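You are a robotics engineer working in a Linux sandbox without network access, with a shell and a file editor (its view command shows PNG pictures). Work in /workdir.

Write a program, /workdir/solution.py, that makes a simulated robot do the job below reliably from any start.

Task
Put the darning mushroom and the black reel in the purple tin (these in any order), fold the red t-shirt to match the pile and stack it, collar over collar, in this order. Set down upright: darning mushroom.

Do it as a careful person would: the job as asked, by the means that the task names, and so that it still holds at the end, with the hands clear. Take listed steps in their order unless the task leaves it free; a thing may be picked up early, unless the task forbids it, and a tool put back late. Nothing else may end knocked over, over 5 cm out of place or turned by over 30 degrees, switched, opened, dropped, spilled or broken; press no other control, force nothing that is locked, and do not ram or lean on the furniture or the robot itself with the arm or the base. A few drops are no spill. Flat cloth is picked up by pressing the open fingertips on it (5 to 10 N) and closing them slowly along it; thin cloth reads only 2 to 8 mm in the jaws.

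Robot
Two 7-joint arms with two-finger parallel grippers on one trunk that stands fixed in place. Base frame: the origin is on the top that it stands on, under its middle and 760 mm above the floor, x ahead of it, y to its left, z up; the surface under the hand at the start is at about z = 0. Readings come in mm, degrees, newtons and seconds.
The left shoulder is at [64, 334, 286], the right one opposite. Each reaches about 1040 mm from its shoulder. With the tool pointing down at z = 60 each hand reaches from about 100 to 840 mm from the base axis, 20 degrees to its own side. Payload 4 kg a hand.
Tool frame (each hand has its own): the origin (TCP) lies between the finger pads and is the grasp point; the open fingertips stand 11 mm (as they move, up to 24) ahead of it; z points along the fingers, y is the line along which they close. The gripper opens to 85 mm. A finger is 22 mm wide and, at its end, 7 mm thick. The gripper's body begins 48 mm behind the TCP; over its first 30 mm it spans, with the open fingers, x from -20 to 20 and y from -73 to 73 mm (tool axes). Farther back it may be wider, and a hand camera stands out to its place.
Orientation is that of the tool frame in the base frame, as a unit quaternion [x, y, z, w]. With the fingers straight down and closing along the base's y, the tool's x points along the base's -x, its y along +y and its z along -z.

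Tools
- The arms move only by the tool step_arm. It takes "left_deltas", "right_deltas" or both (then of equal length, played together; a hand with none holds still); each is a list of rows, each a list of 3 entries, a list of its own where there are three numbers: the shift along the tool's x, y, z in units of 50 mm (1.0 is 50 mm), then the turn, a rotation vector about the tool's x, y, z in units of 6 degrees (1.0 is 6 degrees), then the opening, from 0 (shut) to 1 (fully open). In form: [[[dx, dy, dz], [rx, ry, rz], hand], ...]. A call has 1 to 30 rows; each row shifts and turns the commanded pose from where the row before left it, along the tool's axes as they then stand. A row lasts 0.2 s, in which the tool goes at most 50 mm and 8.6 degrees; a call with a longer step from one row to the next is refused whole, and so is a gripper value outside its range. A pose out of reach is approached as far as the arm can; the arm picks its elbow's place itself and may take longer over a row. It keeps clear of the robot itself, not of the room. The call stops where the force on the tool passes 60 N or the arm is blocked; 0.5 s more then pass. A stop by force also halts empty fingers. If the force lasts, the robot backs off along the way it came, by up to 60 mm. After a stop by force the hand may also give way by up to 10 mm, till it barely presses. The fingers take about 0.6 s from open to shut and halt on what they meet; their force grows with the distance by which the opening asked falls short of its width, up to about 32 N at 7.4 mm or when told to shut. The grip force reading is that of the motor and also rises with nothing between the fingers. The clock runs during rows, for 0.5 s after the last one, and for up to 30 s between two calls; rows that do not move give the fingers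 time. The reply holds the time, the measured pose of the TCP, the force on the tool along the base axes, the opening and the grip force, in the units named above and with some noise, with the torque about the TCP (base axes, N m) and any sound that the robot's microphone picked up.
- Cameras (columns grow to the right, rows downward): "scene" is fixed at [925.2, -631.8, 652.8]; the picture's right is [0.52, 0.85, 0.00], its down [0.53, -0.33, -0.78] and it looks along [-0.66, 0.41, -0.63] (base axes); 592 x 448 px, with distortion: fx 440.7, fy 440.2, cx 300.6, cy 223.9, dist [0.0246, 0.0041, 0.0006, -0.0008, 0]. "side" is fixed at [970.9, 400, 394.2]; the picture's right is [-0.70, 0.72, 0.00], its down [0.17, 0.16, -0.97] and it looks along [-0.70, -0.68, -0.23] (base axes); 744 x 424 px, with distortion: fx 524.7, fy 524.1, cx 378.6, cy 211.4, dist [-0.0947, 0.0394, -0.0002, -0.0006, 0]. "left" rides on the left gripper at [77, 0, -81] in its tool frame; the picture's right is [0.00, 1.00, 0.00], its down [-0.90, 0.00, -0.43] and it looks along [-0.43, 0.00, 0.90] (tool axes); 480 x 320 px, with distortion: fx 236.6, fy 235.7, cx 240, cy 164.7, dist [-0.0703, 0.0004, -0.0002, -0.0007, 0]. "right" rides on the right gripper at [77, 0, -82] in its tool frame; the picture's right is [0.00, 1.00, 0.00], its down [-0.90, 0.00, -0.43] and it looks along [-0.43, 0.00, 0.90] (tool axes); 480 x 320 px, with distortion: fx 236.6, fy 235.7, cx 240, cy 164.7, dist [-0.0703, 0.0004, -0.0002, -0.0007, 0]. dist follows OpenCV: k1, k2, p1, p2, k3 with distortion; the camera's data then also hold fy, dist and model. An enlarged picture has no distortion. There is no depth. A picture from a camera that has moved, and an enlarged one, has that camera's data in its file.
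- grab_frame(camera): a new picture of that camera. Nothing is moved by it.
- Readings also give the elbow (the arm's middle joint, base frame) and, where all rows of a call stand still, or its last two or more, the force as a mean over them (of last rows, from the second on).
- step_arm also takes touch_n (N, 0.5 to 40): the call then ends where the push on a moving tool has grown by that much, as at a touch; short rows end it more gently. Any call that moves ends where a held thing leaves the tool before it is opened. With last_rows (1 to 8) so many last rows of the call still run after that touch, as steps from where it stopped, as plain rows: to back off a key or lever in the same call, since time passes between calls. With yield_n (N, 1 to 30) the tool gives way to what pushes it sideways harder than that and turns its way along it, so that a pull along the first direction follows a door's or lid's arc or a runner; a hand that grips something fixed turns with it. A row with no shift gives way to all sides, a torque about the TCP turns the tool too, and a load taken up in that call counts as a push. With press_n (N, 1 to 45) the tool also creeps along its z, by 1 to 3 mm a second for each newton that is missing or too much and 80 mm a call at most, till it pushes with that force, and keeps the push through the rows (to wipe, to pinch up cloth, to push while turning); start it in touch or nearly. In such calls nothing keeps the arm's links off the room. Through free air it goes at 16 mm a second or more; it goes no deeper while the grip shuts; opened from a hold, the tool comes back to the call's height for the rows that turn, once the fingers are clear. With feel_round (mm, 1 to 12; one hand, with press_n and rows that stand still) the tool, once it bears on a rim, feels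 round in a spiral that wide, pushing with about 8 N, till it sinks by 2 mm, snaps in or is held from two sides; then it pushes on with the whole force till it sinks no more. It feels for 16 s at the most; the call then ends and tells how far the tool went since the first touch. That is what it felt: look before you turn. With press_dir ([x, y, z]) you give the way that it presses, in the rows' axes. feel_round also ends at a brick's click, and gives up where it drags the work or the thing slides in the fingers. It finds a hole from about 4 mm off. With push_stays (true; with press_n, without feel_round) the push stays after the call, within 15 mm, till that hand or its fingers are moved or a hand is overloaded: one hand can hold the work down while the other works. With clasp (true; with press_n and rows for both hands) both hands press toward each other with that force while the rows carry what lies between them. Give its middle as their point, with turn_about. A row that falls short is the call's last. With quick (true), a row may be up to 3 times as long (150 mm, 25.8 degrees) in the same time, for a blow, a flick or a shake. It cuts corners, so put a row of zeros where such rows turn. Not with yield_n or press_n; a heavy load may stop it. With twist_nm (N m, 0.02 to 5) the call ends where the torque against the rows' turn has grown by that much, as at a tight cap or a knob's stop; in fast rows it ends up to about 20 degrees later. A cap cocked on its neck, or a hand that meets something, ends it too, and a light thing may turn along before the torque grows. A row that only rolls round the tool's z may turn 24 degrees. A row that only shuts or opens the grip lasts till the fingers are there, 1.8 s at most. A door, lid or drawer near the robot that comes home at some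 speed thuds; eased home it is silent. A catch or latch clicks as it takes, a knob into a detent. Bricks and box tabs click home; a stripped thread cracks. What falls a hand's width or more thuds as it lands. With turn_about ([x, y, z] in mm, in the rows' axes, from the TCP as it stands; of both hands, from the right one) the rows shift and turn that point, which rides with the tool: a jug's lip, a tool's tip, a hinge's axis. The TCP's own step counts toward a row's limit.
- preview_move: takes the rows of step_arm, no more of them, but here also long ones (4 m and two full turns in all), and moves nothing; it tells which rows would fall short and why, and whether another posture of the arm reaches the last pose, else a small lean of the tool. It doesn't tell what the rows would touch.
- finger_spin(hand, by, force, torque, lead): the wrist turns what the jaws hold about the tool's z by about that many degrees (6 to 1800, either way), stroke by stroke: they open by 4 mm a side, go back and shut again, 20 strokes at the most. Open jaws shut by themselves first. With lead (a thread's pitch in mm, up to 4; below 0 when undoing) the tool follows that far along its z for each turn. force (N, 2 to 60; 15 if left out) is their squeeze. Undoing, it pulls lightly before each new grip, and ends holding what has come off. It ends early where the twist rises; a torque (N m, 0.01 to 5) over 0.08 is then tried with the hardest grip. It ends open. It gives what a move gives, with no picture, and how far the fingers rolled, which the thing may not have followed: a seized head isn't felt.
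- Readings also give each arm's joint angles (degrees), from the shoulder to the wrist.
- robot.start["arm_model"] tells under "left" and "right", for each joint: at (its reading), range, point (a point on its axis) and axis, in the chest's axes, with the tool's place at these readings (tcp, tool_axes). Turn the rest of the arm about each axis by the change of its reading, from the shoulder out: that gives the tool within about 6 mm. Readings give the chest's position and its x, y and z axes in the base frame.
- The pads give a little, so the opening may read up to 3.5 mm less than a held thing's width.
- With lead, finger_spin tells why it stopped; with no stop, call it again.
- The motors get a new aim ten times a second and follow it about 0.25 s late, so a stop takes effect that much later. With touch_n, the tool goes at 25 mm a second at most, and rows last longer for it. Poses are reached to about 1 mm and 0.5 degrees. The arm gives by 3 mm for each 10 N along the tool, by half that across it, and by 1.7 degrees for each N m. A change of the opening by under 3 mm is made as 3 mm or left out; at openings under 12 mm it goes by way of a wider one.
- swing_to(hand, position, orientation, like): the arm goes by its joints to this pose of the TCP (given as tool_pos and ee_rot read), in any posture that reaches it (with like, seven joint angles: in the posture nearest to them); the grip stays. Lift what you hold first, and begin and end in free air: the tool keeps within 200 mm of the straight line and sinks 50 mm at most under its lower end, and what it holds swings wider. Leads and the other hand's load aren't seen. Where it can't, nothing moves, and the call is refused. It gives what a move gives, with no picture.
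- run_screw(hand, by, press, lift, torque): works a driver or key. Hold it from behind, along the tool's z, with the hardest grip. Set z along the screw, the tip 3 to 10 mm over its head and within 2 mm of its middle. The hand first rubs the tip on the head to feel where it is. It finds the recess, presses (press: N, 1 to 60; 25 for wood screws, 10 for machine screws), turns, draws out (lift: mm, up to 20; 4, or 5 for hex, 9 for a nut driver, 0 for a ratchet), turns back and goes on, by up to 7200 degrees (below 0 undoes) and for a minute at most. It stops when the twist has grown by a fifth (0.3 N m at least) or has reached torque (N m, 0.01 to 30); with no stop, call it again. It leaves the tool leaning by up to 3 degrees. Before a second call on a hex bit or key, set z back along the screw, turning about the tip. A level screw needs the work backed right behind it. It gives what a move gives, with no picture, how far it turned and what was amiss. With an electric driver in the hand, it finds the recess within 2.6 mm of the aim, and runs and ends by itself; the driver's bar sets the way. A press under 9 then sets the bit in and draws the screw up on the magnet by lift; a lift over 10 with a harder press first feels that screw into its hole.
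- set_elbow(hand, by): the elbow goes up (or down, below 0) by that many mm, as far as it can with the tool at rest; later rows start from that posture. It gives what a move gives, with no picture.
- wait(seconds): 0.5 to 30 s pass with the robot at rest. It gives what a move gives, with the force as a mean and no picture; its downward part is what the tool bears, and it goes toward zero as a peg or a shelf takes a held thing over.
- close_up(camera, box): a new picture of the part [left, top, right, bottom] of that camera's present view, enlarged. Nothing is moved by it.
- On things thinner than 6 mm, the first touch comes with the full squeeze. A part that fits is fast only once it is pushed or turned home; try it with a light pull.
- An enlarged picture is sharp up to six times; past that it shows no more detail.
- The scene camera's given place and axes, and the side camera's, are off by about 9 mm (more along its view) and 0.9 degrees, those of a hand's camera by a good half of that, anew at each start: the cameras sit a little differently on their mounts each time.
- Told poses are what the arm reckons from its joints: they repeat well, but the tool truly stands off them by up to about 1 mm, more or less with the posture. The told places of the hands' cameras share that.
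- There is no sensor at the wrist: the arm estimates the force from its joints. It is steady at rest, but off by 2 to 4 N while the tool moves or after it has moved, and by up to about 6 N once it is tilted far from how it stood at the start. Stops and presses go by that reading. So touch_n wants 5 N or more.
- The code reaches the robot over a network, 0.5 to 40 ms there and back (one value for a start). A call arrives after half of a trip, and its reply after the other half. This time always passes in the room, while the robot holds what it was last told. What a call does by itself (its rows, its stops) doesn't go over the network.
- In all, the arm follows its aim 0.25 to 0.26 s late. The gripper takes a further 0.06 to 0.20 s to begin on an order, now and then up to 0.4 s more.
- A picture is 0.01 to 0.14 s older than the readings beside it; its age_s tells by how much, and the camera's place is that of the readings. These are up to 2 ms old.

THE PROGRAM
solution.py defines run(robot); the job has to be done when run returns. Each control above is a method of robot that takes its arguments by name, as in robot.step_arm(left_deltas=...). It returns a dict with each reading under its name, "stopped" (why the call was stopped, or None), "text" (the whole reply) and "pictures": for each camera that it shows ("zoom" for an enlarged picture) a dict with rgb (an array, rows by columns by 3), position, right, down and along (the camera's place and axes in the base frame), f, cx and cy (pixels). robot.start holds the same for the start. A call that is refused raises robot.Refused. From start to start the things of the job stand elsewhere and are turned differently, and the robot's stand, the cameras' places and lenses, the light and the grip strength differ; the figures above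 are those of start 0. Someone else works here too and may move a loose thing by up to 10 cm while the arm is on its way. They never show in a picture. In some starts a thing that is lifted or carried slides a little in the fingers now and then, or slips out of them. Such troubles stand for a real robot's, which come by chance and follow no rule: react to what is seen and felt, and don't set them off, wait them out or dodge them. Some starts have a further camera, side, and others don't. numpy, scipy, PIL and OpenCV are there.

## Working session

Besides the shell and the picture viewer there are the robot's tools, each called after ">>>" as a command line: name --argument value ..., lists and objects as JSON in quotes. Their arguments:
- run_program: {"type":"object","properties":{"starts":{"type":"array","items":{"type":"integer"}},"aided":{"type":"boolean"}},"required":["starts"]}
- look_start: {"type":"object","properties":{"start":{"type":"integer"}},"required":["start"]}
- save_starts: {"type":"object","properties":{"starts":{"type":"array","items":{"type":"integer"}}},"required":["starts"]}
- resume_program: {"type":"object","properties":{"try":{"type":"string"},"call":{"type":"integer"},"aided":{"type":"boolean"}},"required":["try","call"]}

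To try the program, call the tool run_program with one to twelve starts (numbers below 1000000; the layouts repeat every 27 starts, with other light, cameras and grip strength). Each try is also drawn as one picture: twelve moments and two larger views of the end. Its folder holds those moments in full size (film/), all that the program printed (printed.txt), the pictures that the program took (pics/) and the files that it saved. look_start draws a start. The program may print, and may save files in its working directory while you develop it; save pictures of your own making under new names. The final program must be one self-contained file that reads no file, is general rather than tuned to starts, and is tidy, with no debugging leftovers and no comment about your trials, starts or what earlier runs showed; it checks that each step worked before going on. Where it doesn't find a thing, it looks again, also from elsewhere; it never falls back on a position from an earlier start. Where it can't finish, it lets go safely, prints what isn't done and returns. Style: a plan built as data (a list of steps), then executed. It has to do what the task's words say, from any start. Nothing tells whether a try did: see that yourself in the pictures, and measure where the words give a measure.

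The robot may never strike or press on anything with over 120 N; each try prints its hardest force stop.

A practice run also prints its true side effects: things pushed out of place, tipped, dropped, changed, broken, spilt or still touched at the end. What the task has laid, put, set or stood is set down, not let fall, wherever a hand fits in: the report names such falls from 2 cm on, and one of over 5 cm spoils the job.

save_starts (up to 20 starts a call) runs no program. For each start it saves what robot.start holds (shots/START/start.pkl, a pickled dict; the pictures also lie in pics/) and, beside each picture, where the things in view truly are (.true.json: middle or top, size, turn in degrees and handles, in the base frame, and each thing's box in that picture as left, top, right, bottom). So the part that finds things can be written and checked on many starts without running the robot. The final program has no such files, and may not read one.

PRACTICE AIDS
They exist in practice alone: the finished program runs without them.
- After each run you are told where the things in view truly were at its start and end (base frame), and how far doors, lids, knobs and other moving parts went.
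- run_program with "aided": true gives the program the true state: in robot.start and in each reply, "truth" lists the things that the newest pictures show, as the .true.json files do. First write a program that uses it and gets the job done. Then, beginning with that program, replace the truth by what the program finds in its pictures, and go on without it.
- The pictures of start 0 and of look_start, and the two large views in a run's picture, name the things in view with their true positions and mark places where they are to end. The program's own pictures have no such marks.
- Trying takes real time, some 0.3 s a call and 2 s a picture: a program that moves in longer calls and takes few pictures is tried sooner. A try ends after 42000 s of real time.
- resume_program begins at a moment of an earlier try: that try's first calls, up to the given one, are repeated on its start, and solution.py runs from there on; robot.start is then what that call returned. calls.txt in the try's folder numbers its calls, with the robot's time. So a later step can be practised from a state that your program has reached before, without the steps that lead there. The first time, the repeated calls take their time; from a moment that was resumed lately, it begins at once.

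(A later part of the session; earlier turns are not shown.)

```bash
cd /workdir; cat src/f_tin.py src/g_cloth.py
```

```text
# ---------------------------------------------------------------- the tin

BOARD_TOP, TIN_FLOOR, TIN_RIM, TIN_SIZE = 9.0, 13.0, 45.0, np.array([150.0, 100.0])


@dataclass(frozen=True)
class Thing:
    """A round thing that stands upright; its profile lists (height, radius) from the foot up."""
    name: str
    colour: object
    profile: tuple
    grip_height: float
    grip_width: float
    slot: float

    def find(self, view, near, radius, base):
        """Its place and how well the picture matches there, from 0 to 1."""
        sheet = Sheet(near, radius + 70, 1.5)
        rgb, seen = view.from_above(sheet, base)
        evidence = (self.colour(rgb) & seen).astype(np.float32)
        place = near
        for reach in (radius, 15):
            patch = Sheet((0, 0), 120, sheet.step)
            eye = view.position - np.r_[place, base]
            rims = [(ring(np.zeros(2), r, 16) * eye[2] - eye[:2] * h) / (eye[2] - h) for h, r in self.profile]
            solid = np.any([patch.fill(cv2.convexHull(np.r_[a, b].astype(np.float32))[:, 0])
                            for a, b in zip(rims, rims[1:])], 0)
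            around = between(patch.distance(solid), 2, 11)
            score = cv2.filter2D(evidence, -1, (solid / solid.sum() - around / around.sum()).astype(np.float32))
            score[norm(sheet.points - place) > reach] = -1
            place = sheet.points[score > score.max() - 0.02].mean(0)
        return place, score.max()

    def obstacles(self, place, base):
        return [(place, radius, base + height) for height, radius in self.profile[1:]]


MUSHROOM = Thing("darning mushroom", is_pale_wood, ((0, 26), (6, 27), (15, 10), (64, 9)), 50, 18, 32)
REEL = Thing("black reel", is_black, ((0, 12), (40, 12)), 33, 24, -32)


class Tin:
    """Puts things into the purple tin."""

    def __init__(self, eyes):
        self.eyes, self.arms, self.planner = eyes, eyes.arms, eyes.planner
        self.frame = Frame(eyes.search(is_purple, TIN_RIM, TIN_SIZE.prod()), np.array([1.0, 0.0]))
        self.places = {}

    def level(self, place):
        return TIN_FLOOR if (np.abs(self.frame.local(place)) < TIN_SIZE / 2 - 8).all() else BOARD_TOP

    def track(self, view):
        """Fits the tin's rim to a view that may show only a part of it."""
        sheet = Sheet(self.frame.origin, 220, 2.0)
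        rgb, seen = view.from_above(sheet, TIN_RIM)
        purple = is_purple(rgb) & seen
        if sheet.area(purple) < 0.25 * TIN_SIZE.prod():
            raise Trouble("the tin is out of sight")
        evidence, patch, fits = (purple - 0.5 * (seen & ~purple)).astype(np.float32), Sheet((0, 0), 120, 2.0), []
        eye = view.position - np.r_[self.frame.origin, BOARD_TOP]
        for angle in heading(self.frame.axis) + np.arange(-90, 90, 3):
            rim = corners_of(Frame(np.zeros(2), toward(angle)), *TIN_SIZE)
            foot = 0.96 * rim + (eye[:2] - rim) * (TIN_RIM - BOARD_TOP) / eye[2]
            solid = patch.fill(cv2.convexHull(np.r_[rim, foot].astype(np.float32))[:, 0])
            score = cv2.filter2D(evidence, -1, solid.astype(np.float32))
            fits.append((score.max(), Frame(sheet.points[score > score.max() - 5].mean(0), toward(angle))))
        self.frame = max(fits, key=lambda fit: fit[0])[1]

    def look_for(self, thing):
        """Finds the tin and a thing in or around it, from above and then from other sides."""
        centre = self.places.get(thing, self.frame.origin)
        for shift in np.r_[np.zeros((1, 2)), ring(np.zeros(2), 140, 4)]:
            _, view = self.eyes.overlook(at_level(ring(centre + shift, 190), BOARD_TOP), (420, 480))
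            with suppress(Trouble):
                self.track(view)
            matches = {other: other.find(view, centre + shift, 260, BOARD_TOP) for other in (MUSHROOM, REEL)}
            self.places.update({other: place for other, (place, match) in matches.items() if match > 0.4})
            if matches[thing][1] > 0.4:
                return
        raise Trouble(f"the {thing.name} is not to be seen standing")

    def target(self, thing):
        """Its half of the tin, or the half that the other thing leaves free."""
        inside = [place for other, place in self.places.items() if other != thing and self.level(place) == TIN_FLOOR]
        halves = [self.frame.at(way * thing.slot) for way in (1, -1)]
        if inside:
            return max(halves, key=lambda half: norm(half - inside[0]))
        return min(halves, key=lambda half: self.planner.reach_of_either(half))

    def grasp_options(self, hand, thing, place, base, yaw, leans):
        """Costs of holding the thing there with the hand leaning about its closing line, and the aim."""
        tilts = leans[:, None] * toward(yaw)
        axes = tool_axes(yaw, tilts)
        centre = np.r_[place, base + thing.grip_height]
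        aim = Aim(centre + FINGERTIP * axes[..., 2], yaw, thing.grip_width + 30, tilts=tilts)
        half = aim.gap / 2
        fingers = centre + np.array([(x, side * y, z) for x in (-13, 13) for side in (1, -1) for y, z in (
            (half + 7, 22), (half + 12, 0), (half + 24, -20), (66, -45), (73, -70))]) @ axes.transpose(0, 2, 1)
        rim = corners_of(self.frame, *TIN_SIZE)
        obstacles = [(a + share * (b - a), 4, TIN_RIM) for a, b in zip(rim, np.roll(rim, 1, 0))
                     for share in np.arange(0, 1, 0.1)]
        for other, spot in self.places.items():
            obstacles += other.obstacles(spot, self.level(spot)) if other != thing else []
        room = np.min([np.hypot((norm(fingers[..., :2] - spot) - radius).clip(0), (fingers[..., 2] - top).clip(0))
                       for spot, radius, top in obstacles], (0, 2))
        raised = replace(aim, point=aim.point + [0, 0, 70])
        return (np.maximum(self.planner.options(hand, aim)[2], self.planner.options(hand, raised)[2])
                + over(14 - room, 6)), aim

    def plan(self, thing, hands):
        """The hand and its poses for taking the thing and for setting it down, with the same lean."""
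        leans, best = np.arange(-48.0, 49, 6), None
        place, target = self.places[thing], self.target(thing)
        for hand in hands:
            yaws = self.planner.bearing(hand, place) + np.arange(-150, 151, 15)
            picks = [self.grasp_options(hand, thing, place, self.level(place), yaw, leans) for yaw in yaws]
            puts = [self.grasp_options(hand, thing, target, TIN_FLOOR, yaw, leans) for yaw in yaws]
            for (pick_cost, pick), (put_cost, put) in itertools.product(picks, puts):
                cost = (pick_cost + put_cost + abs(put.yaw - pick.yaw) / 120
                        + abs(pick.yaw - self.arms.pose[hand][YAW]) / 300)
                if best is None or cost.min() < best[0]:
                    best = cost.min(), hand, *(aim.pose(aim.tilts, cost.argmin()) for aim in (pick, put))
        if best[0] > 4 * FEASIBLE:
            raise Trouble(f"no hand can get at the {thing.name}")
        return best[1:]

    def approach(self, thing):
        """Hovers over the thing until a close look finds it under the fingers."""
        for _ in range(3):
            planned = self.places[thing]
            hand, pick, put = self.plan(thing, HANDS)
            self.arms.travel({hand: moved(pick, up=75)}, later=[{hand: pick}, {hand: put}])
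            place, match = thing.find(self.eyes.view(hand), planned, 120, self.level(planned))
            if match < 0.35:
                break
            self.places[thing] = place
            if norm(place - planned) < 20:
                return hand, moved(pick, place - planned), put
        raise Trouble(f"the {thing.name} is not where it was seen")

    def check_hold(self, hand, thing):
        if abs(self.arms.gap(hand) - thing.grip_width) > 8:
            raise Trouble(f"the {thing.name} is not in the fingers")

    def is_stowed(self, thing):
        return thing in self.places and self.level(self.places[thing]) == TIN_FLOOR

    def stow(self, thing):
        self.look_for(thing)
        if self.is_stowed(thing):
            return
        hand, pick, put = self.approach(thing)
        arms, target, clear = self.arms, self.target(thing), TIN_RIM + 14 - BOARD_TOP
        arms.move({hand: moved(pick, up=45)}, {hand: moved(pick, up=15)}, {hand: pick}, step=25)
        arms.shift([hand], gap=thing.grip_width + 8)
        arms.shift([hand], gap=0, rows=4)
        self.check_hold(hand, thing)
        pick, put = moved(pick, gap=0), moved(put, gap=0)
        arms.move({hand: moved(pick, up=clear)}, {hand: moved(put, up=clear - 4)}, step=20)
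        self.check_hold(hand, thing)
        self.track(self.eyes.view(hand))
        put = moved(put, self.target(thing) - target)
        arms.move({hand: moved(put, up=clear - 4)}, {hand: moved(put, up=12)}, step=15)
        arms.move({hand: moved(put, up=-12)}, step=3, touch_n=5)
        arms.shift([hand], gap=thing.grip_width + 16, rows=4)
        arms.shift([hand], up=90, step=25)
        self.places[thing], match = thing.find(self.eyes.view(hand), self.target(thing), 90, TIN_FLOOR)
        if match < 0.35 or not self.is_stowed(thing):
            raise Trouble(f"the {thing.name} is not seen standing in the tin")


# ---------------------------------------------------------------- handling cloth

PINCH_GAP, INSET, LAYER = 40.0, 24.0, 1.7
LEANS = np.arange(-54.0, 55, 6)


@dataclass
class Hold:
    """A pinch at an edge: the inner finger comes down on the spot and the outer one sweeps the edge up to it."""
    spot: np.ndarray
    inward: np.ndarray
    layers: int = 2
    ground: float = 0.0

    def aim(self, yaw):
        extra = LAYER * (self.layers - 2)
        side = left_of(self.inward)
        tilts = LEANS[:, None] * side + np.degrees(np.arcsin(extra / PINCH_GAP)) * self.inward
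        lean = np.radians(LEANS)
        height = (self.ground + 0.5 + extra / 2 + 10 * np.abs(np.sin(lean))
                  - (FINGERTIP - finger_length(PINCH_GAP)) * np.cos(lean))
        place = self.spot - PINCH_GAP / 2 * self.inward + (10 * np.cos(lean) * (5 * lean).clip(-1, 1))[:, None] * side
        return Aim(np.c_[place, height], yaw, PINCH_GAP, tilts=tilts)

    def shut(self, pose):
        """The pose in which the jaws have closed on the inner finger."""
        return moved(pose, (PINCH_GAP / 2 - 2) * self.inward, 2.5 + LAYER * (self.layers - 2) / 2, 0)


def hold_at(tip, inset=INSET):
    return Hold(tip.point + inset * tip.inward, tip.inward)


@dataclass
class Move:
    """Pinch, carry along a course of ({hand: point}, turn), and let go with a stroke that flattens the edge."""
    holds: dict
    course: list
    stroke: np.ndarray
    outcome: np.ndarray
    span: float = 0.0
    cost: float = 0.0
    pinches: dict = None
    path: list = None


def laying_course(holds, span, frame, side, depth, level=0.0):
    """Lifts the cloth till it hangs, and lowers it while moving, so that it trails along the frame's axis."""
    spots = {hand: hold.spot for hand, hold in holds.items()}
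    across = {hand: side * span / 2 * (1 if hand == "left" else -1) for hand in holds}
    if len(holds) == 2:
        turn = wrap(heading(side * left_of(frame.axis)) - heading(spots["left"] - spots["right"]))
    else:
        turn = wrap(heading(frame.axis) - heading(*(hold.inward for hold in holds.values())))
    course = [({hand: np.r_[frame.at(along, across[hand]), level + height] for hand in holds}, turn)
              for along, height in ((depth + 35, depth + 20), (depth / 2 + 10, depth / 2), (50, 48), (0, 10))]
    middle, top = np.mean(list(spots.values()), 0), frame.at(depth + 35)
    lift = Frame(middle + 0.3 * (top - middle), toward(heading(side * left_of(frame.axis)) - 0.7 * turn))
    height = depth + level + 20 if level else 0.75 * depth
    return [({hand: np.r_[lift.at(side * across[hand]), height] for hand in holds}, 0.3 * turn)] + course


def folding_course(holds, landings, rest):
    """Arcs over which the held edges turn over to their landing places and come to rest at that height."""
    course = []
    for angle in np.radians([35, 70, 110, 145, 180]):
        share = (1 - np.cos(angle)) / 2
        course.append(({hand: np.r_[hold.spot + share * (landings[hand] - hold.spot),
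                                    4 + share * (rest - 4) + (6 + 0.35 * norm(landings[hand] - hold.spot)) * np.sin(angle)]
                        for hand, hold in holds.items()}, 0.0))
    return course


class ClothHands:
    """Plans and makes moves with cloth in one hand or both."""

    def __init__(self, eyes):
        self.eyes, self.arms, self.planner = eyes, eyes.arms, eyes.planner
        self.thicknesses = []

    def yaws(self, hand, hold):
        bearing = self.planner.bearing(hand, hold.spot)
        turn = wrap(heading(hold.inward) + 90 - bearing, 180)
        return [bearing + turn] + [bearing + turn - 180 * np.sign(turn)] * int(abs(turn) > 25)

    def plan(self, move, bound=np.inf):
        """The move with the cheapest hand poses filled in, or None if it costs more than the bound."""
        best = None
        for yaws in itertools.product(*(self.yaws(hand, hold) for hand, hold in move.holds.items())):
            yaws = dict(zip(move.holds, yaws))
            pinches, pinch_cost = self.planner.fit({h: hold.aim(yaws[h]) for h, hold in move.holds.items()})
            path, worst = [], 0.0
            for points, turn in move.course:
                if move.cost + pinch_cost + worst >= bound:
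                    break
                aims, twist = {}, 0.0
                for hand, point in points.items():
                    bearing = self.planner.bearing(hand, point)
                    yaw = np.clip(yaws[hand] + turn, bearing - 130, bearing + 130)
                    twist += ((yaw - yaws[hand] - turn) / 25) ** 2 * (len(points) - 0.97)
                    aims[hand] = Aim(point, yaw)
                    if points is move.course[-1][0]:
                        heights = 10 * np.abs(np.sin(np.radians(LEANS)))
                        aims[hand] = Aim(point + heights[:, None] * [0, 0, 1], yaw, tilts=LEANS[:, None] * toward(yaw))
                poses, cost = self.planner.fit(aims)
                path.append(poses)
                worst = max(worst, cost + twist)
            if move.cost + pinch_cost + worst < bound:
                bound = move.cost + pinch_cost + worst
                best = replace(move, cost=bound, pinches=pinches, path=path)
        return best

    def choose(self, moves, limit=3 * FEASIBLE):
        """The cheapest of these moves, or None if all of them cost more than the limit."""
        best = None
        for move in sorted(moves, key=lambda move: move.cost):
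            best = self.plan(move, best.cost if best else limit) or best
        return best

    def correction(self, hand, hold, cloth):
        """How far the edge lies from where it was seen before, by a close look from the hovering hand."""
        sheet = Sheet(hold.spot, 100, 1.0)
        rgb, seen = self.eyes.view(hand).from_above(sheet, hold.ground + 2 * hold.layers)
        red = opened(is_red(rgb), 1)
        nearest = ndimage.distance_transform_edt(~seen, return_distances=False, return_indices=True)
        distance = sheet.distance(red[tuple(nearest)])
        edge = cloth.outline[norm(cloth.outline - (hold.spot - INSET * hold.inward)) < 38]
        shifts = np.array(list(itertools.product(np.arange(-24.0, 25), repeat=2)))
        misfit = np.abs(sheet.read(distance, edge + shifts[:, None])).clip(0, 10).mean(1) if len(edge) else 0
        shift = shifts[(misfit + 0.06 * norm(shifts)).argmin()]
        if sheet.read(distance, hold.spot + shift) > -3 or np.min(misfit) > 6:
            raise Trouble("the cloth is not where it was seen")
        return shift

    def check_holds(self, hands):
        if any(self.arms.gap(hand) < 0.9 for hand in hands):
            raise Trouble("the cloth is not in the fingers")

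    def pinch(self, move, cloth):
        arms = self.arms
        arms.travel({hand: moved(pose, up=70) for hand, pose in move.pinches.items()}, [move.pinches] + move.path)
        shifts = {hand: self.correction(hand, hold, cloth) for hand, hold in move.holds.items()}
        arms.move(*({hand: moved(pose, shifts[hand], up) for hand, pose in move.pinches.items()}
                    for up in (35, 14, 5, 0)))
        relief = {hand: 0.3 * max(0.0, arms.force(hand)[2] - 14) for hand in move.holds}
        arms.move({hand: moved(hold.shut(arms.pose[hand]), up=relief[hand]) for hand, hold in move.holds.items()},
                  rows=5)
        self.check_holds(move.holds)
        self.thicknesses = [arms.gap(hand) for hand in move.holds]

    def stretch(self, span):
        """Raises the two holds and draws them apart to this span, or till the cloth is taut; gives the span."""
        arms = self.arms
        arms.carry([self.planner.fit({hand: Aim(pose[:3] + [0, 0, 90], pose[YAW], liked=pose[TILT])
                                      for hand, pose in arms.pose.items()})[0]])
        line = arms.pose["left"][:2] - arms.pose["right"][:2]
        if span < norm(line) + 6:
            return norm(line)
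        widening = unit(line) * (span - norm(line)) / 2
        slack = arms.move(self.planner.fit({
            hand: Aim(pose[:3] + np.r_[widening * way, 0], pose[YAW], liked=pose[TILT])
            for (hand, pose), way in zip(arms.pose.items(), (1, -1))})[0], step=5, touch_n=5)
        self.check_holds(HANDS)
        return norm(arms.pose["left"][:2] - arms.pose["right"][:2]) - (0 if slack else 10)

    def perform(self, move, cloth):
        arms, path = self.arms, move.path
        self.pinch(move, cloth)
        if move.span:
            span = self.stretch(move.span)
            inward = [unit(poses["right"][:2] - poses["left"][:2]) * (move.span - span) / 2 for poses in path]
            path = [{"left": moved(poses["left"], shift), "right": moved(poses["right"], -shift)}
                    for poses, shift in zip(path, inward)]
        arms.carry(path)
        self.check_holds(move.holds)
        self.let_go(move.holds, move.stroke)

    def let_go(self, hands, stroke):
        steps = ((0, 0, 18), (0, 0, 30), (0, 0, 30), (0, 0, 30), (0.3, 0, 30), (0.65, 1, 30), (1, 4, 30),
                 (1.1, 25, 30), (1.1, 70, 30))
        self.arms.move(*({hand: moved(self.arms.pose[hand], share * stroke, up, gap) for hand in hands}
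                         for share, up, gap in steps))
```

```bash
cd /workdir; cat src/h_spread.py src/i_fold.py
```

```text
# ---------------------------------------------------------------- spreading the shirt

FOLD_HOLD, FURTHER_MOVE = 58.0, 5.0
LINE_SHAPE = np.array([(-30, 0), (120, 55), (250, 70), (380, 70), (490, 30), (490, -30), (380, -70), (250, -70), (120, -55)])
LONG_SHAPE = np.array([(0, 250), (100, 240), (200, 210), (290, 150), (290, 0), (290, -150), (200, -210), (100, -240),
                       (0, -250), (-15, -120), (-15, 0), (-15, 120)])
DEEP_SHAPE = np.array([(-10, 170), (120, 200), (250, 235), (350, 220), (440, 170), (440, 0), (440, -170), (350, -220),
                       (250, -235), (120, -200), (-10, -170), (-20, -60), (-20, 60)])
FLAT_SHAPE = np.r_[PATTERN, [(u, side * v) for side in (1, -1) for u, v in ((0, 50), (0, 105), (85, 155), (170, 155))]]


def spot_of(corner, face=1):
    """Where a corner is pinched, in the frame of a shirt that lies face down (1) or face up (-1)."""
    return (CORNERS[corner] + INSET * CORNER_INWARD[corner]) * [1, face]


class Relay:
    """Laying the shirt flat by two of its corners, with a given face down."""

    def __init__(self, pair, face):
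        self.pair, self.face = pair, face
        left, right = (spot_of(corner, face) for corner in pair)
        middle, trailing = (left + right) / 2, left_of(unit(right - left))
        self.side = np.sign(trailing @ ([PATTERN_MIDDLE, 0] - middle))
        self.held = Frame(middle, self.side * trailing)
        self.span, self.shape = norm(left - right), self.held.local(FLAT_SHAPE)

    def result(self, frames):
        """The shirt's frames after it has been laid from these frames of the held line."""
        origin, ahead = (frames.at(*self.held.local(np.array(point))) for point in ((0.0, 0.0), (1.0, 0.0)))
        return Frame(origin, ahead - origin)


class Placer:
    """Finds where on the desk the shirt can be laid so that the next moves are in reach."""

    def __init__(self, desk, planner):
        self.desk, self.planner = desk, planner
        pairs = [pair for pair in itertools.permutations(CORNERS, 2) if pair[0][0] == pair[1][0] or pair[0][1] == pair[1][1]]
        self.relays = [Relay(pair, face) for pair in pairs for face in (1, -1)]
        self.finishes, self.rankings = None, {}

    def rank(self, hands, span, side, shape, afterwards, overhang, count=4):
        """The best frames for the held line, with the cloth of this shape trailing along their axes."""
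        angles = np.arange(0.0, 360, 10)
        frames = Frame(np.repeat(self.desk.places, len(angles), 0), np.tile(toward(angles), (len(self.desk.places), 1)))
        depth = shape[:, 0].max()

        def reach(along, z):
            if len(hands) == 1:
                return self.planner.reach(hands[0], frames.at(along), z)
            return self.planner.reach_of_both(frames.at(along, side * span / 2), frames.at(along, -side * span / 2), z)

        cost = np.maximum(reach(0, 0), reach(depth + 35, depth + 20))
        keep = np.argsort(cost + self.desk.crowding(frames.at(depth * 0.9), 40))[:len(cost) // 5]
        frames, cost = Frame(frames.origin[keep], frames.axis[keep]), cost[keep]
        cost += np.max([self.desk.crowding(frames.at(u, v), overhang) for u, v in shape], 0)
        cost += 0.4 * np.max([self.desk.crowding(frames.at(u + 35, v), 200) for u, v in shape if u > depth / 2], 0)
        cost += afterwards(frames)
        ranking = []
        while len(ranking) < count:
            best = Frame(frames.origin[cost.argmin()], frames.axis[cost.argmin()])
            ranking.append((cost.min(), best))
            cost[(norm(frames.origin - best.origin) < 70) & (frames.axis @ best.axis > 0.95)] = np.inf
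        return ranking

    def folding_cost(self, frames):
        """A cost for folding and stacking a shirt that lies face down in these frames."""
        reach = self.planner
        sides = [reach.reach_of_either(frames.at(u, side * v)) + self.desk.crowding(frames.at(u, side * v), 5)
                 for side in (1, -1) for u, v in ((10, 150), (305, 235))]
        ends = [reach.reach_of_both(frames.at(u, FOLD_HOLD), frames.at(u, -FOLD_HOLD)) for u in (20, 325)]
        turn = np.abs(wrap(heading(frames.axis) - heading(self.desk.pile.axis)))
        return np.max(sides, 0) + np.max(ends, 0) + over(turn - 55, 22)

    def rank_relay(self, relay, afterwards):
        return self.rank(HANDS, relay.span, relay.side, relay.shape, lambda frames: afterwards(relay.result(frames)), 0)

    def finishing_cost(self, frames, face):
        """A cost for getting from a flat shirt to one that can be folded, with at most one more move."""
        if self.finishes is None:
            self.finishes = [(relay, self.rank_relay(relay, self.folding_cost)[0][0]) for relay in self.relays
                             if relay.face == 1 and "hem" in (relay.pair[0][0], relay.pair[1][0])]
        costs = [FURTHER_MOVE + cost + self.planner.reach_of_both(*(frames.at(*spot_of(c, face)) for c in relay.pair))
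                 for relay, cost in self.finishes]
        return np.min(costs + [self.folding_cost(frames)] * (face == 1), 0)

    def relay_frames(self, relay):
        if relay not in self.rankings:
            unfinished = relay.pair[0][0] == relay.pair[1][0] == "cuff"
            self.rankings[relay] = self.rank_relay(
                relay, lambda frames: self.finishing_cost(frames, relay.face) + 2 * FURTHER_MOVE * unfinished)
        return self.rankings[relay]

    def line_frames(self, hand):
        def afterwards(frames):
            ends = frames.at(0), frames.at(440)
            return np.minimum(self.planner.reach_of_both(*ends), self.planner.reach_of_both(*ends[::-1]))
        if hand not in self.rankings:
            self.rankings[hand] = self.rank([hand], 0, 1, LINE_SHAPE, afterwards, 0)
        return self.rankings[hand]

    def sheet_frames(self, span, side, shape):
        def afterwards(frames):
            far = shape[:, 0].max() - 30
            return 0.4 * self.planner.reach_of_both(frames.at(far, side * 150), frames.at(far, -side * 150))
        if (span, side) not in self.rankings:
            self.rankings[span, side] = self.rank(HANDS, span, side, shape, afterwards, 10)
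        return self.rankings[span, side]


class Spreader:
    """Turns the heap into a flat shirt, face down, one looked-at move after the other."""

    def __init__(self, shirt):
        self.shirt, self.hands = shirt, shirt.hands
        self.placer = Placer(shirt.desk, shirt.hands.planner)
        self.last, self.blind_lays = None, 0

    @staticmethod
    def laying(holds, span, side, shape, ranking, extra=0.0):
        for cost, frame in ranking:
            yield Move(holds, laying_course(holds, span, frame, side, shape[:, 0].max()), -25 * frame.axis,
                       np.array([frame.at(u, v) for u, v in shape]), span, 0.7 * cost + extra)

    def usable(self, tip):
        return self.shirt.desk.overhang(tip.point) < 12

    def drags(self, cloth):
        """Hanging the shirt from one tip and drawing it out into a line."""
        for tip in filter(self.usable, cloth.tips()[:4] or [cloth.tip_at(cloth.ends()[0])]):
            for hand in HANDS:
                yield from self.laying({hand: hold_at(tip)}, 0, 1, LINE_SHAPE, self.placer.line_frames(hand)[:2],
                                       40 * (tip.share - 0.2) + 0.5)

    def stretches(self, tips, extra=0.0):
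        """Stretching the shirt between two tips, whichever corners they may be."""
        span, shape = (460, LONG_SHAPE) if norm(tips[0].point - tips[1].point) > 345 else (290, DEEP_SHAPE)
        for order, side in itertools.product(itertools.permutations(tips), (1, -1)):
            holds = {hand: hold_at(tip, 22) for hand, tip in zip(HANDS, order)}
            if all(map(self.usable, tips)) and self.hands.planner.reach_of_both(*(t.point for t in order)) < 14:
                yield from self.laying(holds, span, side, shape, self.placer.sheet_frames(span, side, shape)[:2], extra)

    def untanglings(self, cloth):
        """The two ends of a line; after a stretch, the tip that hung lowest and one of those that were held."""
        tips = cloth.tips()
        if self.last is None or len(tips) < 2 or self.blind_lays >= 3:
            return
        held = [pose[:2] for pose in self.last.path[-1].values()]
        near = [min(tips, key=lambda tip: norm(tip.point - spot) + 150 * tip.share) for spot in held]
        if len(held) == 1:
            far = max(tips, key=lambda tip: norm(tip.point - held[0]) - 200 * tip.share)
        else:
            line = Frame(held[0], unit(held[1] - held[0]))
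            far = max(tips, key=lambda tip: abs(line.local(tip.point)[1]) - 500 * tip.share)
        for tip, thickness in zip(near, self.hands.thicknesses):
            if norm(tip.point - far.point) > (300 if len(held) == 1 else 170):
                yield from self.stretches((tip, far), 15 * tip.share + 0.8 * thickness - 7)

    def relayings(self, corners, face):
        """Laying the shirt flat by two neighbouring corners that are in sight."""
        for relay in self.placer.relays:
            tips = [corners.get((name, side * face)) for name, side in relay.pair]
            if all(tips) and all(map(self.usable, tips)) and self.hands.planner.reach_of_both(
                    *(tip.point for tip in tips)) < 14:
                holds = {hand: hold_at(tip) for hand, tip in zip(HANDS, tips)}
                yield from self.laying(holds, relay.span + 12, relay.side, relay.shape, self.placer.relay_frames(relay))

    def spread(self):
        """Gives the frame of the flat shirt."""
        self.last = None
        for _ in range(16):
            cloth, move = self.shirt.look(), None
            frame, misfit = cloth.fit_pattern() if cloth.spread > 0.58 else (None, 1.0)
            if misfit < 0.63:
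                face = self.shirt.face(frame)
                if face == 1 and cloth.lies_flat(frame) and self.placer.folding_cost(frame) < 2 * FEASIBLE:
                    return frame
                move = self.hands.choose(self.relayings(cloth.corners(frame), face), 6 * FEASIBLE)
            if move is None:
                move = self.hands.choose(self.untanglings(cloth))
                self.blind_lays += 1
            if move is None:
                move, self.blind_lays = self.hands.choose(self.drags(cloth), 6 * FEASIBLE), 0
            if move is None:
                raise Trouble("the shirt lies out of reach")
            self.last = None
            self.shirt.handle(move, cloth)
            self.last = move
        raise Trouble("the shirt does not come to lie flat")


# ---------------------------------------------------------------- folding and stacking

class Shirt:
    """Spreads, folds and stacks the red t-shirt."""

    def __init__(self, eyes, desk):
        self.eyes, self.desk, self.hands = eyes, desk, ClothHands(eyes)
        self.spreader = Spreader(self)
        self.expected = ring(desk.shirt_place, 140)
        self.frame = self.hand = self.view = None

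    def look(self, z=5.0):
        self.hand, self.view, sheet, mask = self.eyes.inspect(is_red, z, 0.2 * SHIRT_AREA, self.expected)
        cloth = Cloth(sheet, mask)
        self.expected = cloth.outline[::len(cloth.outline) // 14]
        return cloth

    def face(self, frame):
        """1 if the shirt lies face down, -1 if face up."""
        collar = corners_of(Frame(frame.at(370), frame.axis), 150, 190)
        return -1 if shows_front(self.eyes.close_up(self.hand, self.view, at_level(collar, 5)), frame) else 1

    def handle(self, move, cloth):
        self.hands.perform(move, cloth)
        self.expected = self.expected if move.outcome is None else move.outcome

    def spread(self):
        self.frame = self.spreader.spread()

    def flap_holds(self, cloth, side):
        """Holds on what lies beyond the side crease: the hem's corner and the sleeve, or else the farthest bulge."""
        along, across = (self.frame.local(cloth.outline) * [1, side]).T
        beyond = across - self.desk.pile_size[1] / 2

        def hold(u):
            edge = across[np.abs(along - u) < 7].max()
            return Hold(self.frame.at(u, side * (edge - INSET + 2)), -side * left_of(self.frame.axis))

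        if beyond.max() < 20:
            return []
        corner = (across - along).argmax()
        if beyond[corner] > 25 and beyond[along > 240].max() > 25:
            return [hold(along[corner] + 15), hold(along[np.where(along > 240, across, 0).argmax()])]
        return [hold(along[beyond > beyond.max() - 4].mean())]

    def flap_move(self, holds):
        landings = {}
        for hand, hold in holds.items():
            along, across = self.frame.local(hold.spot)
            landings[hand] = self.frame.at(along, np.sign(across) * self.desk.pile_size[1] - across)
        inward = next(iter(holds.values())).inward
        return Move(holds, folding_course(holds, landings, 14), 32 * inward, None)

    def fold_side(self, side):
        for _ in range(3):
            cloth = self.look()
            holds = self.flap_holds(cloth, side)
            if not holds:
                return
            together = self.hands.choose([self.flap_move(dict(zip(HANDS, order))) for order in
                                          itertools.permutations(holds, 2)], FEASIBLE)
            for move in [together] if together else [
                    self.hands.choose([self.flap_move({hand: hold}) for hand in HANDS], 6 * FEASIBLE) for hold in holds]:
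                if move is None:
                    raise Trouble("a side of the shirt lies out of reach")
                self.handle(move, cloth)

    def end_holds(self, cloth, layers):
        """Holds on the lower edge of the folded strip, and where along the shirt that edge and the top are."""
        along, across = self.frame.local(cloth.points).T
        middle = np.mean(np.percentile(across, [1, 99]))
        edges = {hand: (along[np.abs(across - v) < 10].min(), v)
                 for hand, v in zip(HANDS, (middle + FOLD_HOLD, middle - FOLD_HOLD))}
        holds = {hand: Hold(self.frame.at(u + INSET, v), self.frame.axis, layers) for hand, (u, v) in edges.items()}
        return holds, np.mean([u for u, _ in edges.values()]), along.max()

    def fold_hem(self):
        cloth = self.look(8)
        holds, _, top = self.end_holds(cloth, 4)
        crease = top - self.desk.pile_size[0]
        landings = {}
        for hand, hold in holds.items():
            along, across = self.frame.local(hold.spot)
            landings[hand] = self.frame.at(2 * crease - along - 14, across)
        move = self.hands.choose([Move(holds, folding_course(holds, landings, 26), 28 * self.frame.axis, None)], 6 * FEASIBLE)
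        if move is None:
            raise Trouble("the hem lies out of reach")
        self.handle(move, cloth)

    def stack(self):
        self.desk.find_pile(corners_of(self.desk.pile, *self.desk.pile_size))
        cloth, pile = self.look(12), self.desk.pile
        holds, bottom, top = self.end_holds(cloth, 8)
        frame = Frame(pile.at((top - bottom) / 2 - INSET), -pile.axis)
        course = laying_course(holds, 2 * FOLD_HOLD, frame, -1, top - bottom - INSET, PILE_TOP + 10)
        move = self.hands.choose([Move(holds, course, 28 * pile.axis, corners_of(pile, *self.desk.pile_size))], 6 * FEASIBLE)
        if move is None:
            raise Trouble("the folded shirt cannot be carried to the pile")
        self.handle(move, cloth)
        self.look(PILE_TOP + 15)


# ---------------------------------------------------------------- the job

class Job:
    """The robot's parts, and the steps of the plan."""

    def __init__(self, robot):
        self.arms = Arms(robot, Planner(robot.start))
        self.eyes = Eyes(robot, self.arms)
        self.desk = self.tin = self.shirt = None

    def survey(self):
        self.desk = Desk(self.eyes)
        self.arms.planner.heights = self.desk.heights
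        self.tin, self.shirt = Tin(self.eyes), Shirt(self.eyes, self.desk)

    def let_go(self):
        """Lowers whatever the hands may hold, opens them and raises them."""
        arms = self.arms
        for hand in HANDS:
            with suppress(Trouble):
                if arms.pose[hand][GAP] == 0 and 0.9 < arms.gap(hand) and arms.pose[hand][2] > 70:
                    arms.carry([{hand: moved(arms.pose[hand], up=70 - arms.pose[hand][2])}])
            with suppress(Trouble):
                arms.shift([hand], gap=max(45, arms.pose[hand][GAP]), rows=4)
                arms.shift([hand], up=max(0, 110 - arms.pose[hand][2]))


@dataclass
class Step:
    """A part of the job; after trouble the plan goes on from the step that `back_to` names, or from this one."""
    name: str
    action: object
    tries: int = 4
    back_to: str = None


PLAN = [
    Step("survey the desk", lambda job: job.survey()),
    Step("put the darning mushroom in the tin", lambda job: job.tin.stow(MUSHROOM)),
    Step("put the black reel in the tin", lambda job: job.tin.stow(REEL)),
    Step("spread the shirt face down", lambda job: job.shirt.spread(), 6),
    Step("fold in its left side", lambda job: job.shirt.fold_side(1)),
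    Step("fold in its right side", lambda job: job.shirt.fold_side(-1)),
    Step("fold up its hem", lambda job: job.shirt.fold_hem(), 2),
    Step("stack it on the pile", lambda job: job.shirt.stack(), 2),
]


def run(robot):
    job, index, failures, undone = Job(robot), 0, {}, []
    names = [step.name for step in PLAN]
    while index < len(PLAN):
        step = PLAN[index]
        try:
            step.action(job)
            index += 1
        except (Trouble, robot.Refused) as trouble:
            print(f"{step.name}: {trouble}")
            job.let_go()
            failures[index] = failures.get(index, 0) + 1
            if failures[index] < step.tries:
                index = names.index(step.back_to or step.name)
            elif "tin" in step.name:
                undone.append(step.name)
                index += 1
            else:
                undone += names[index:]
                break
    print("not done: " + "; ".join(undone) if undone else "all steps are done")
```

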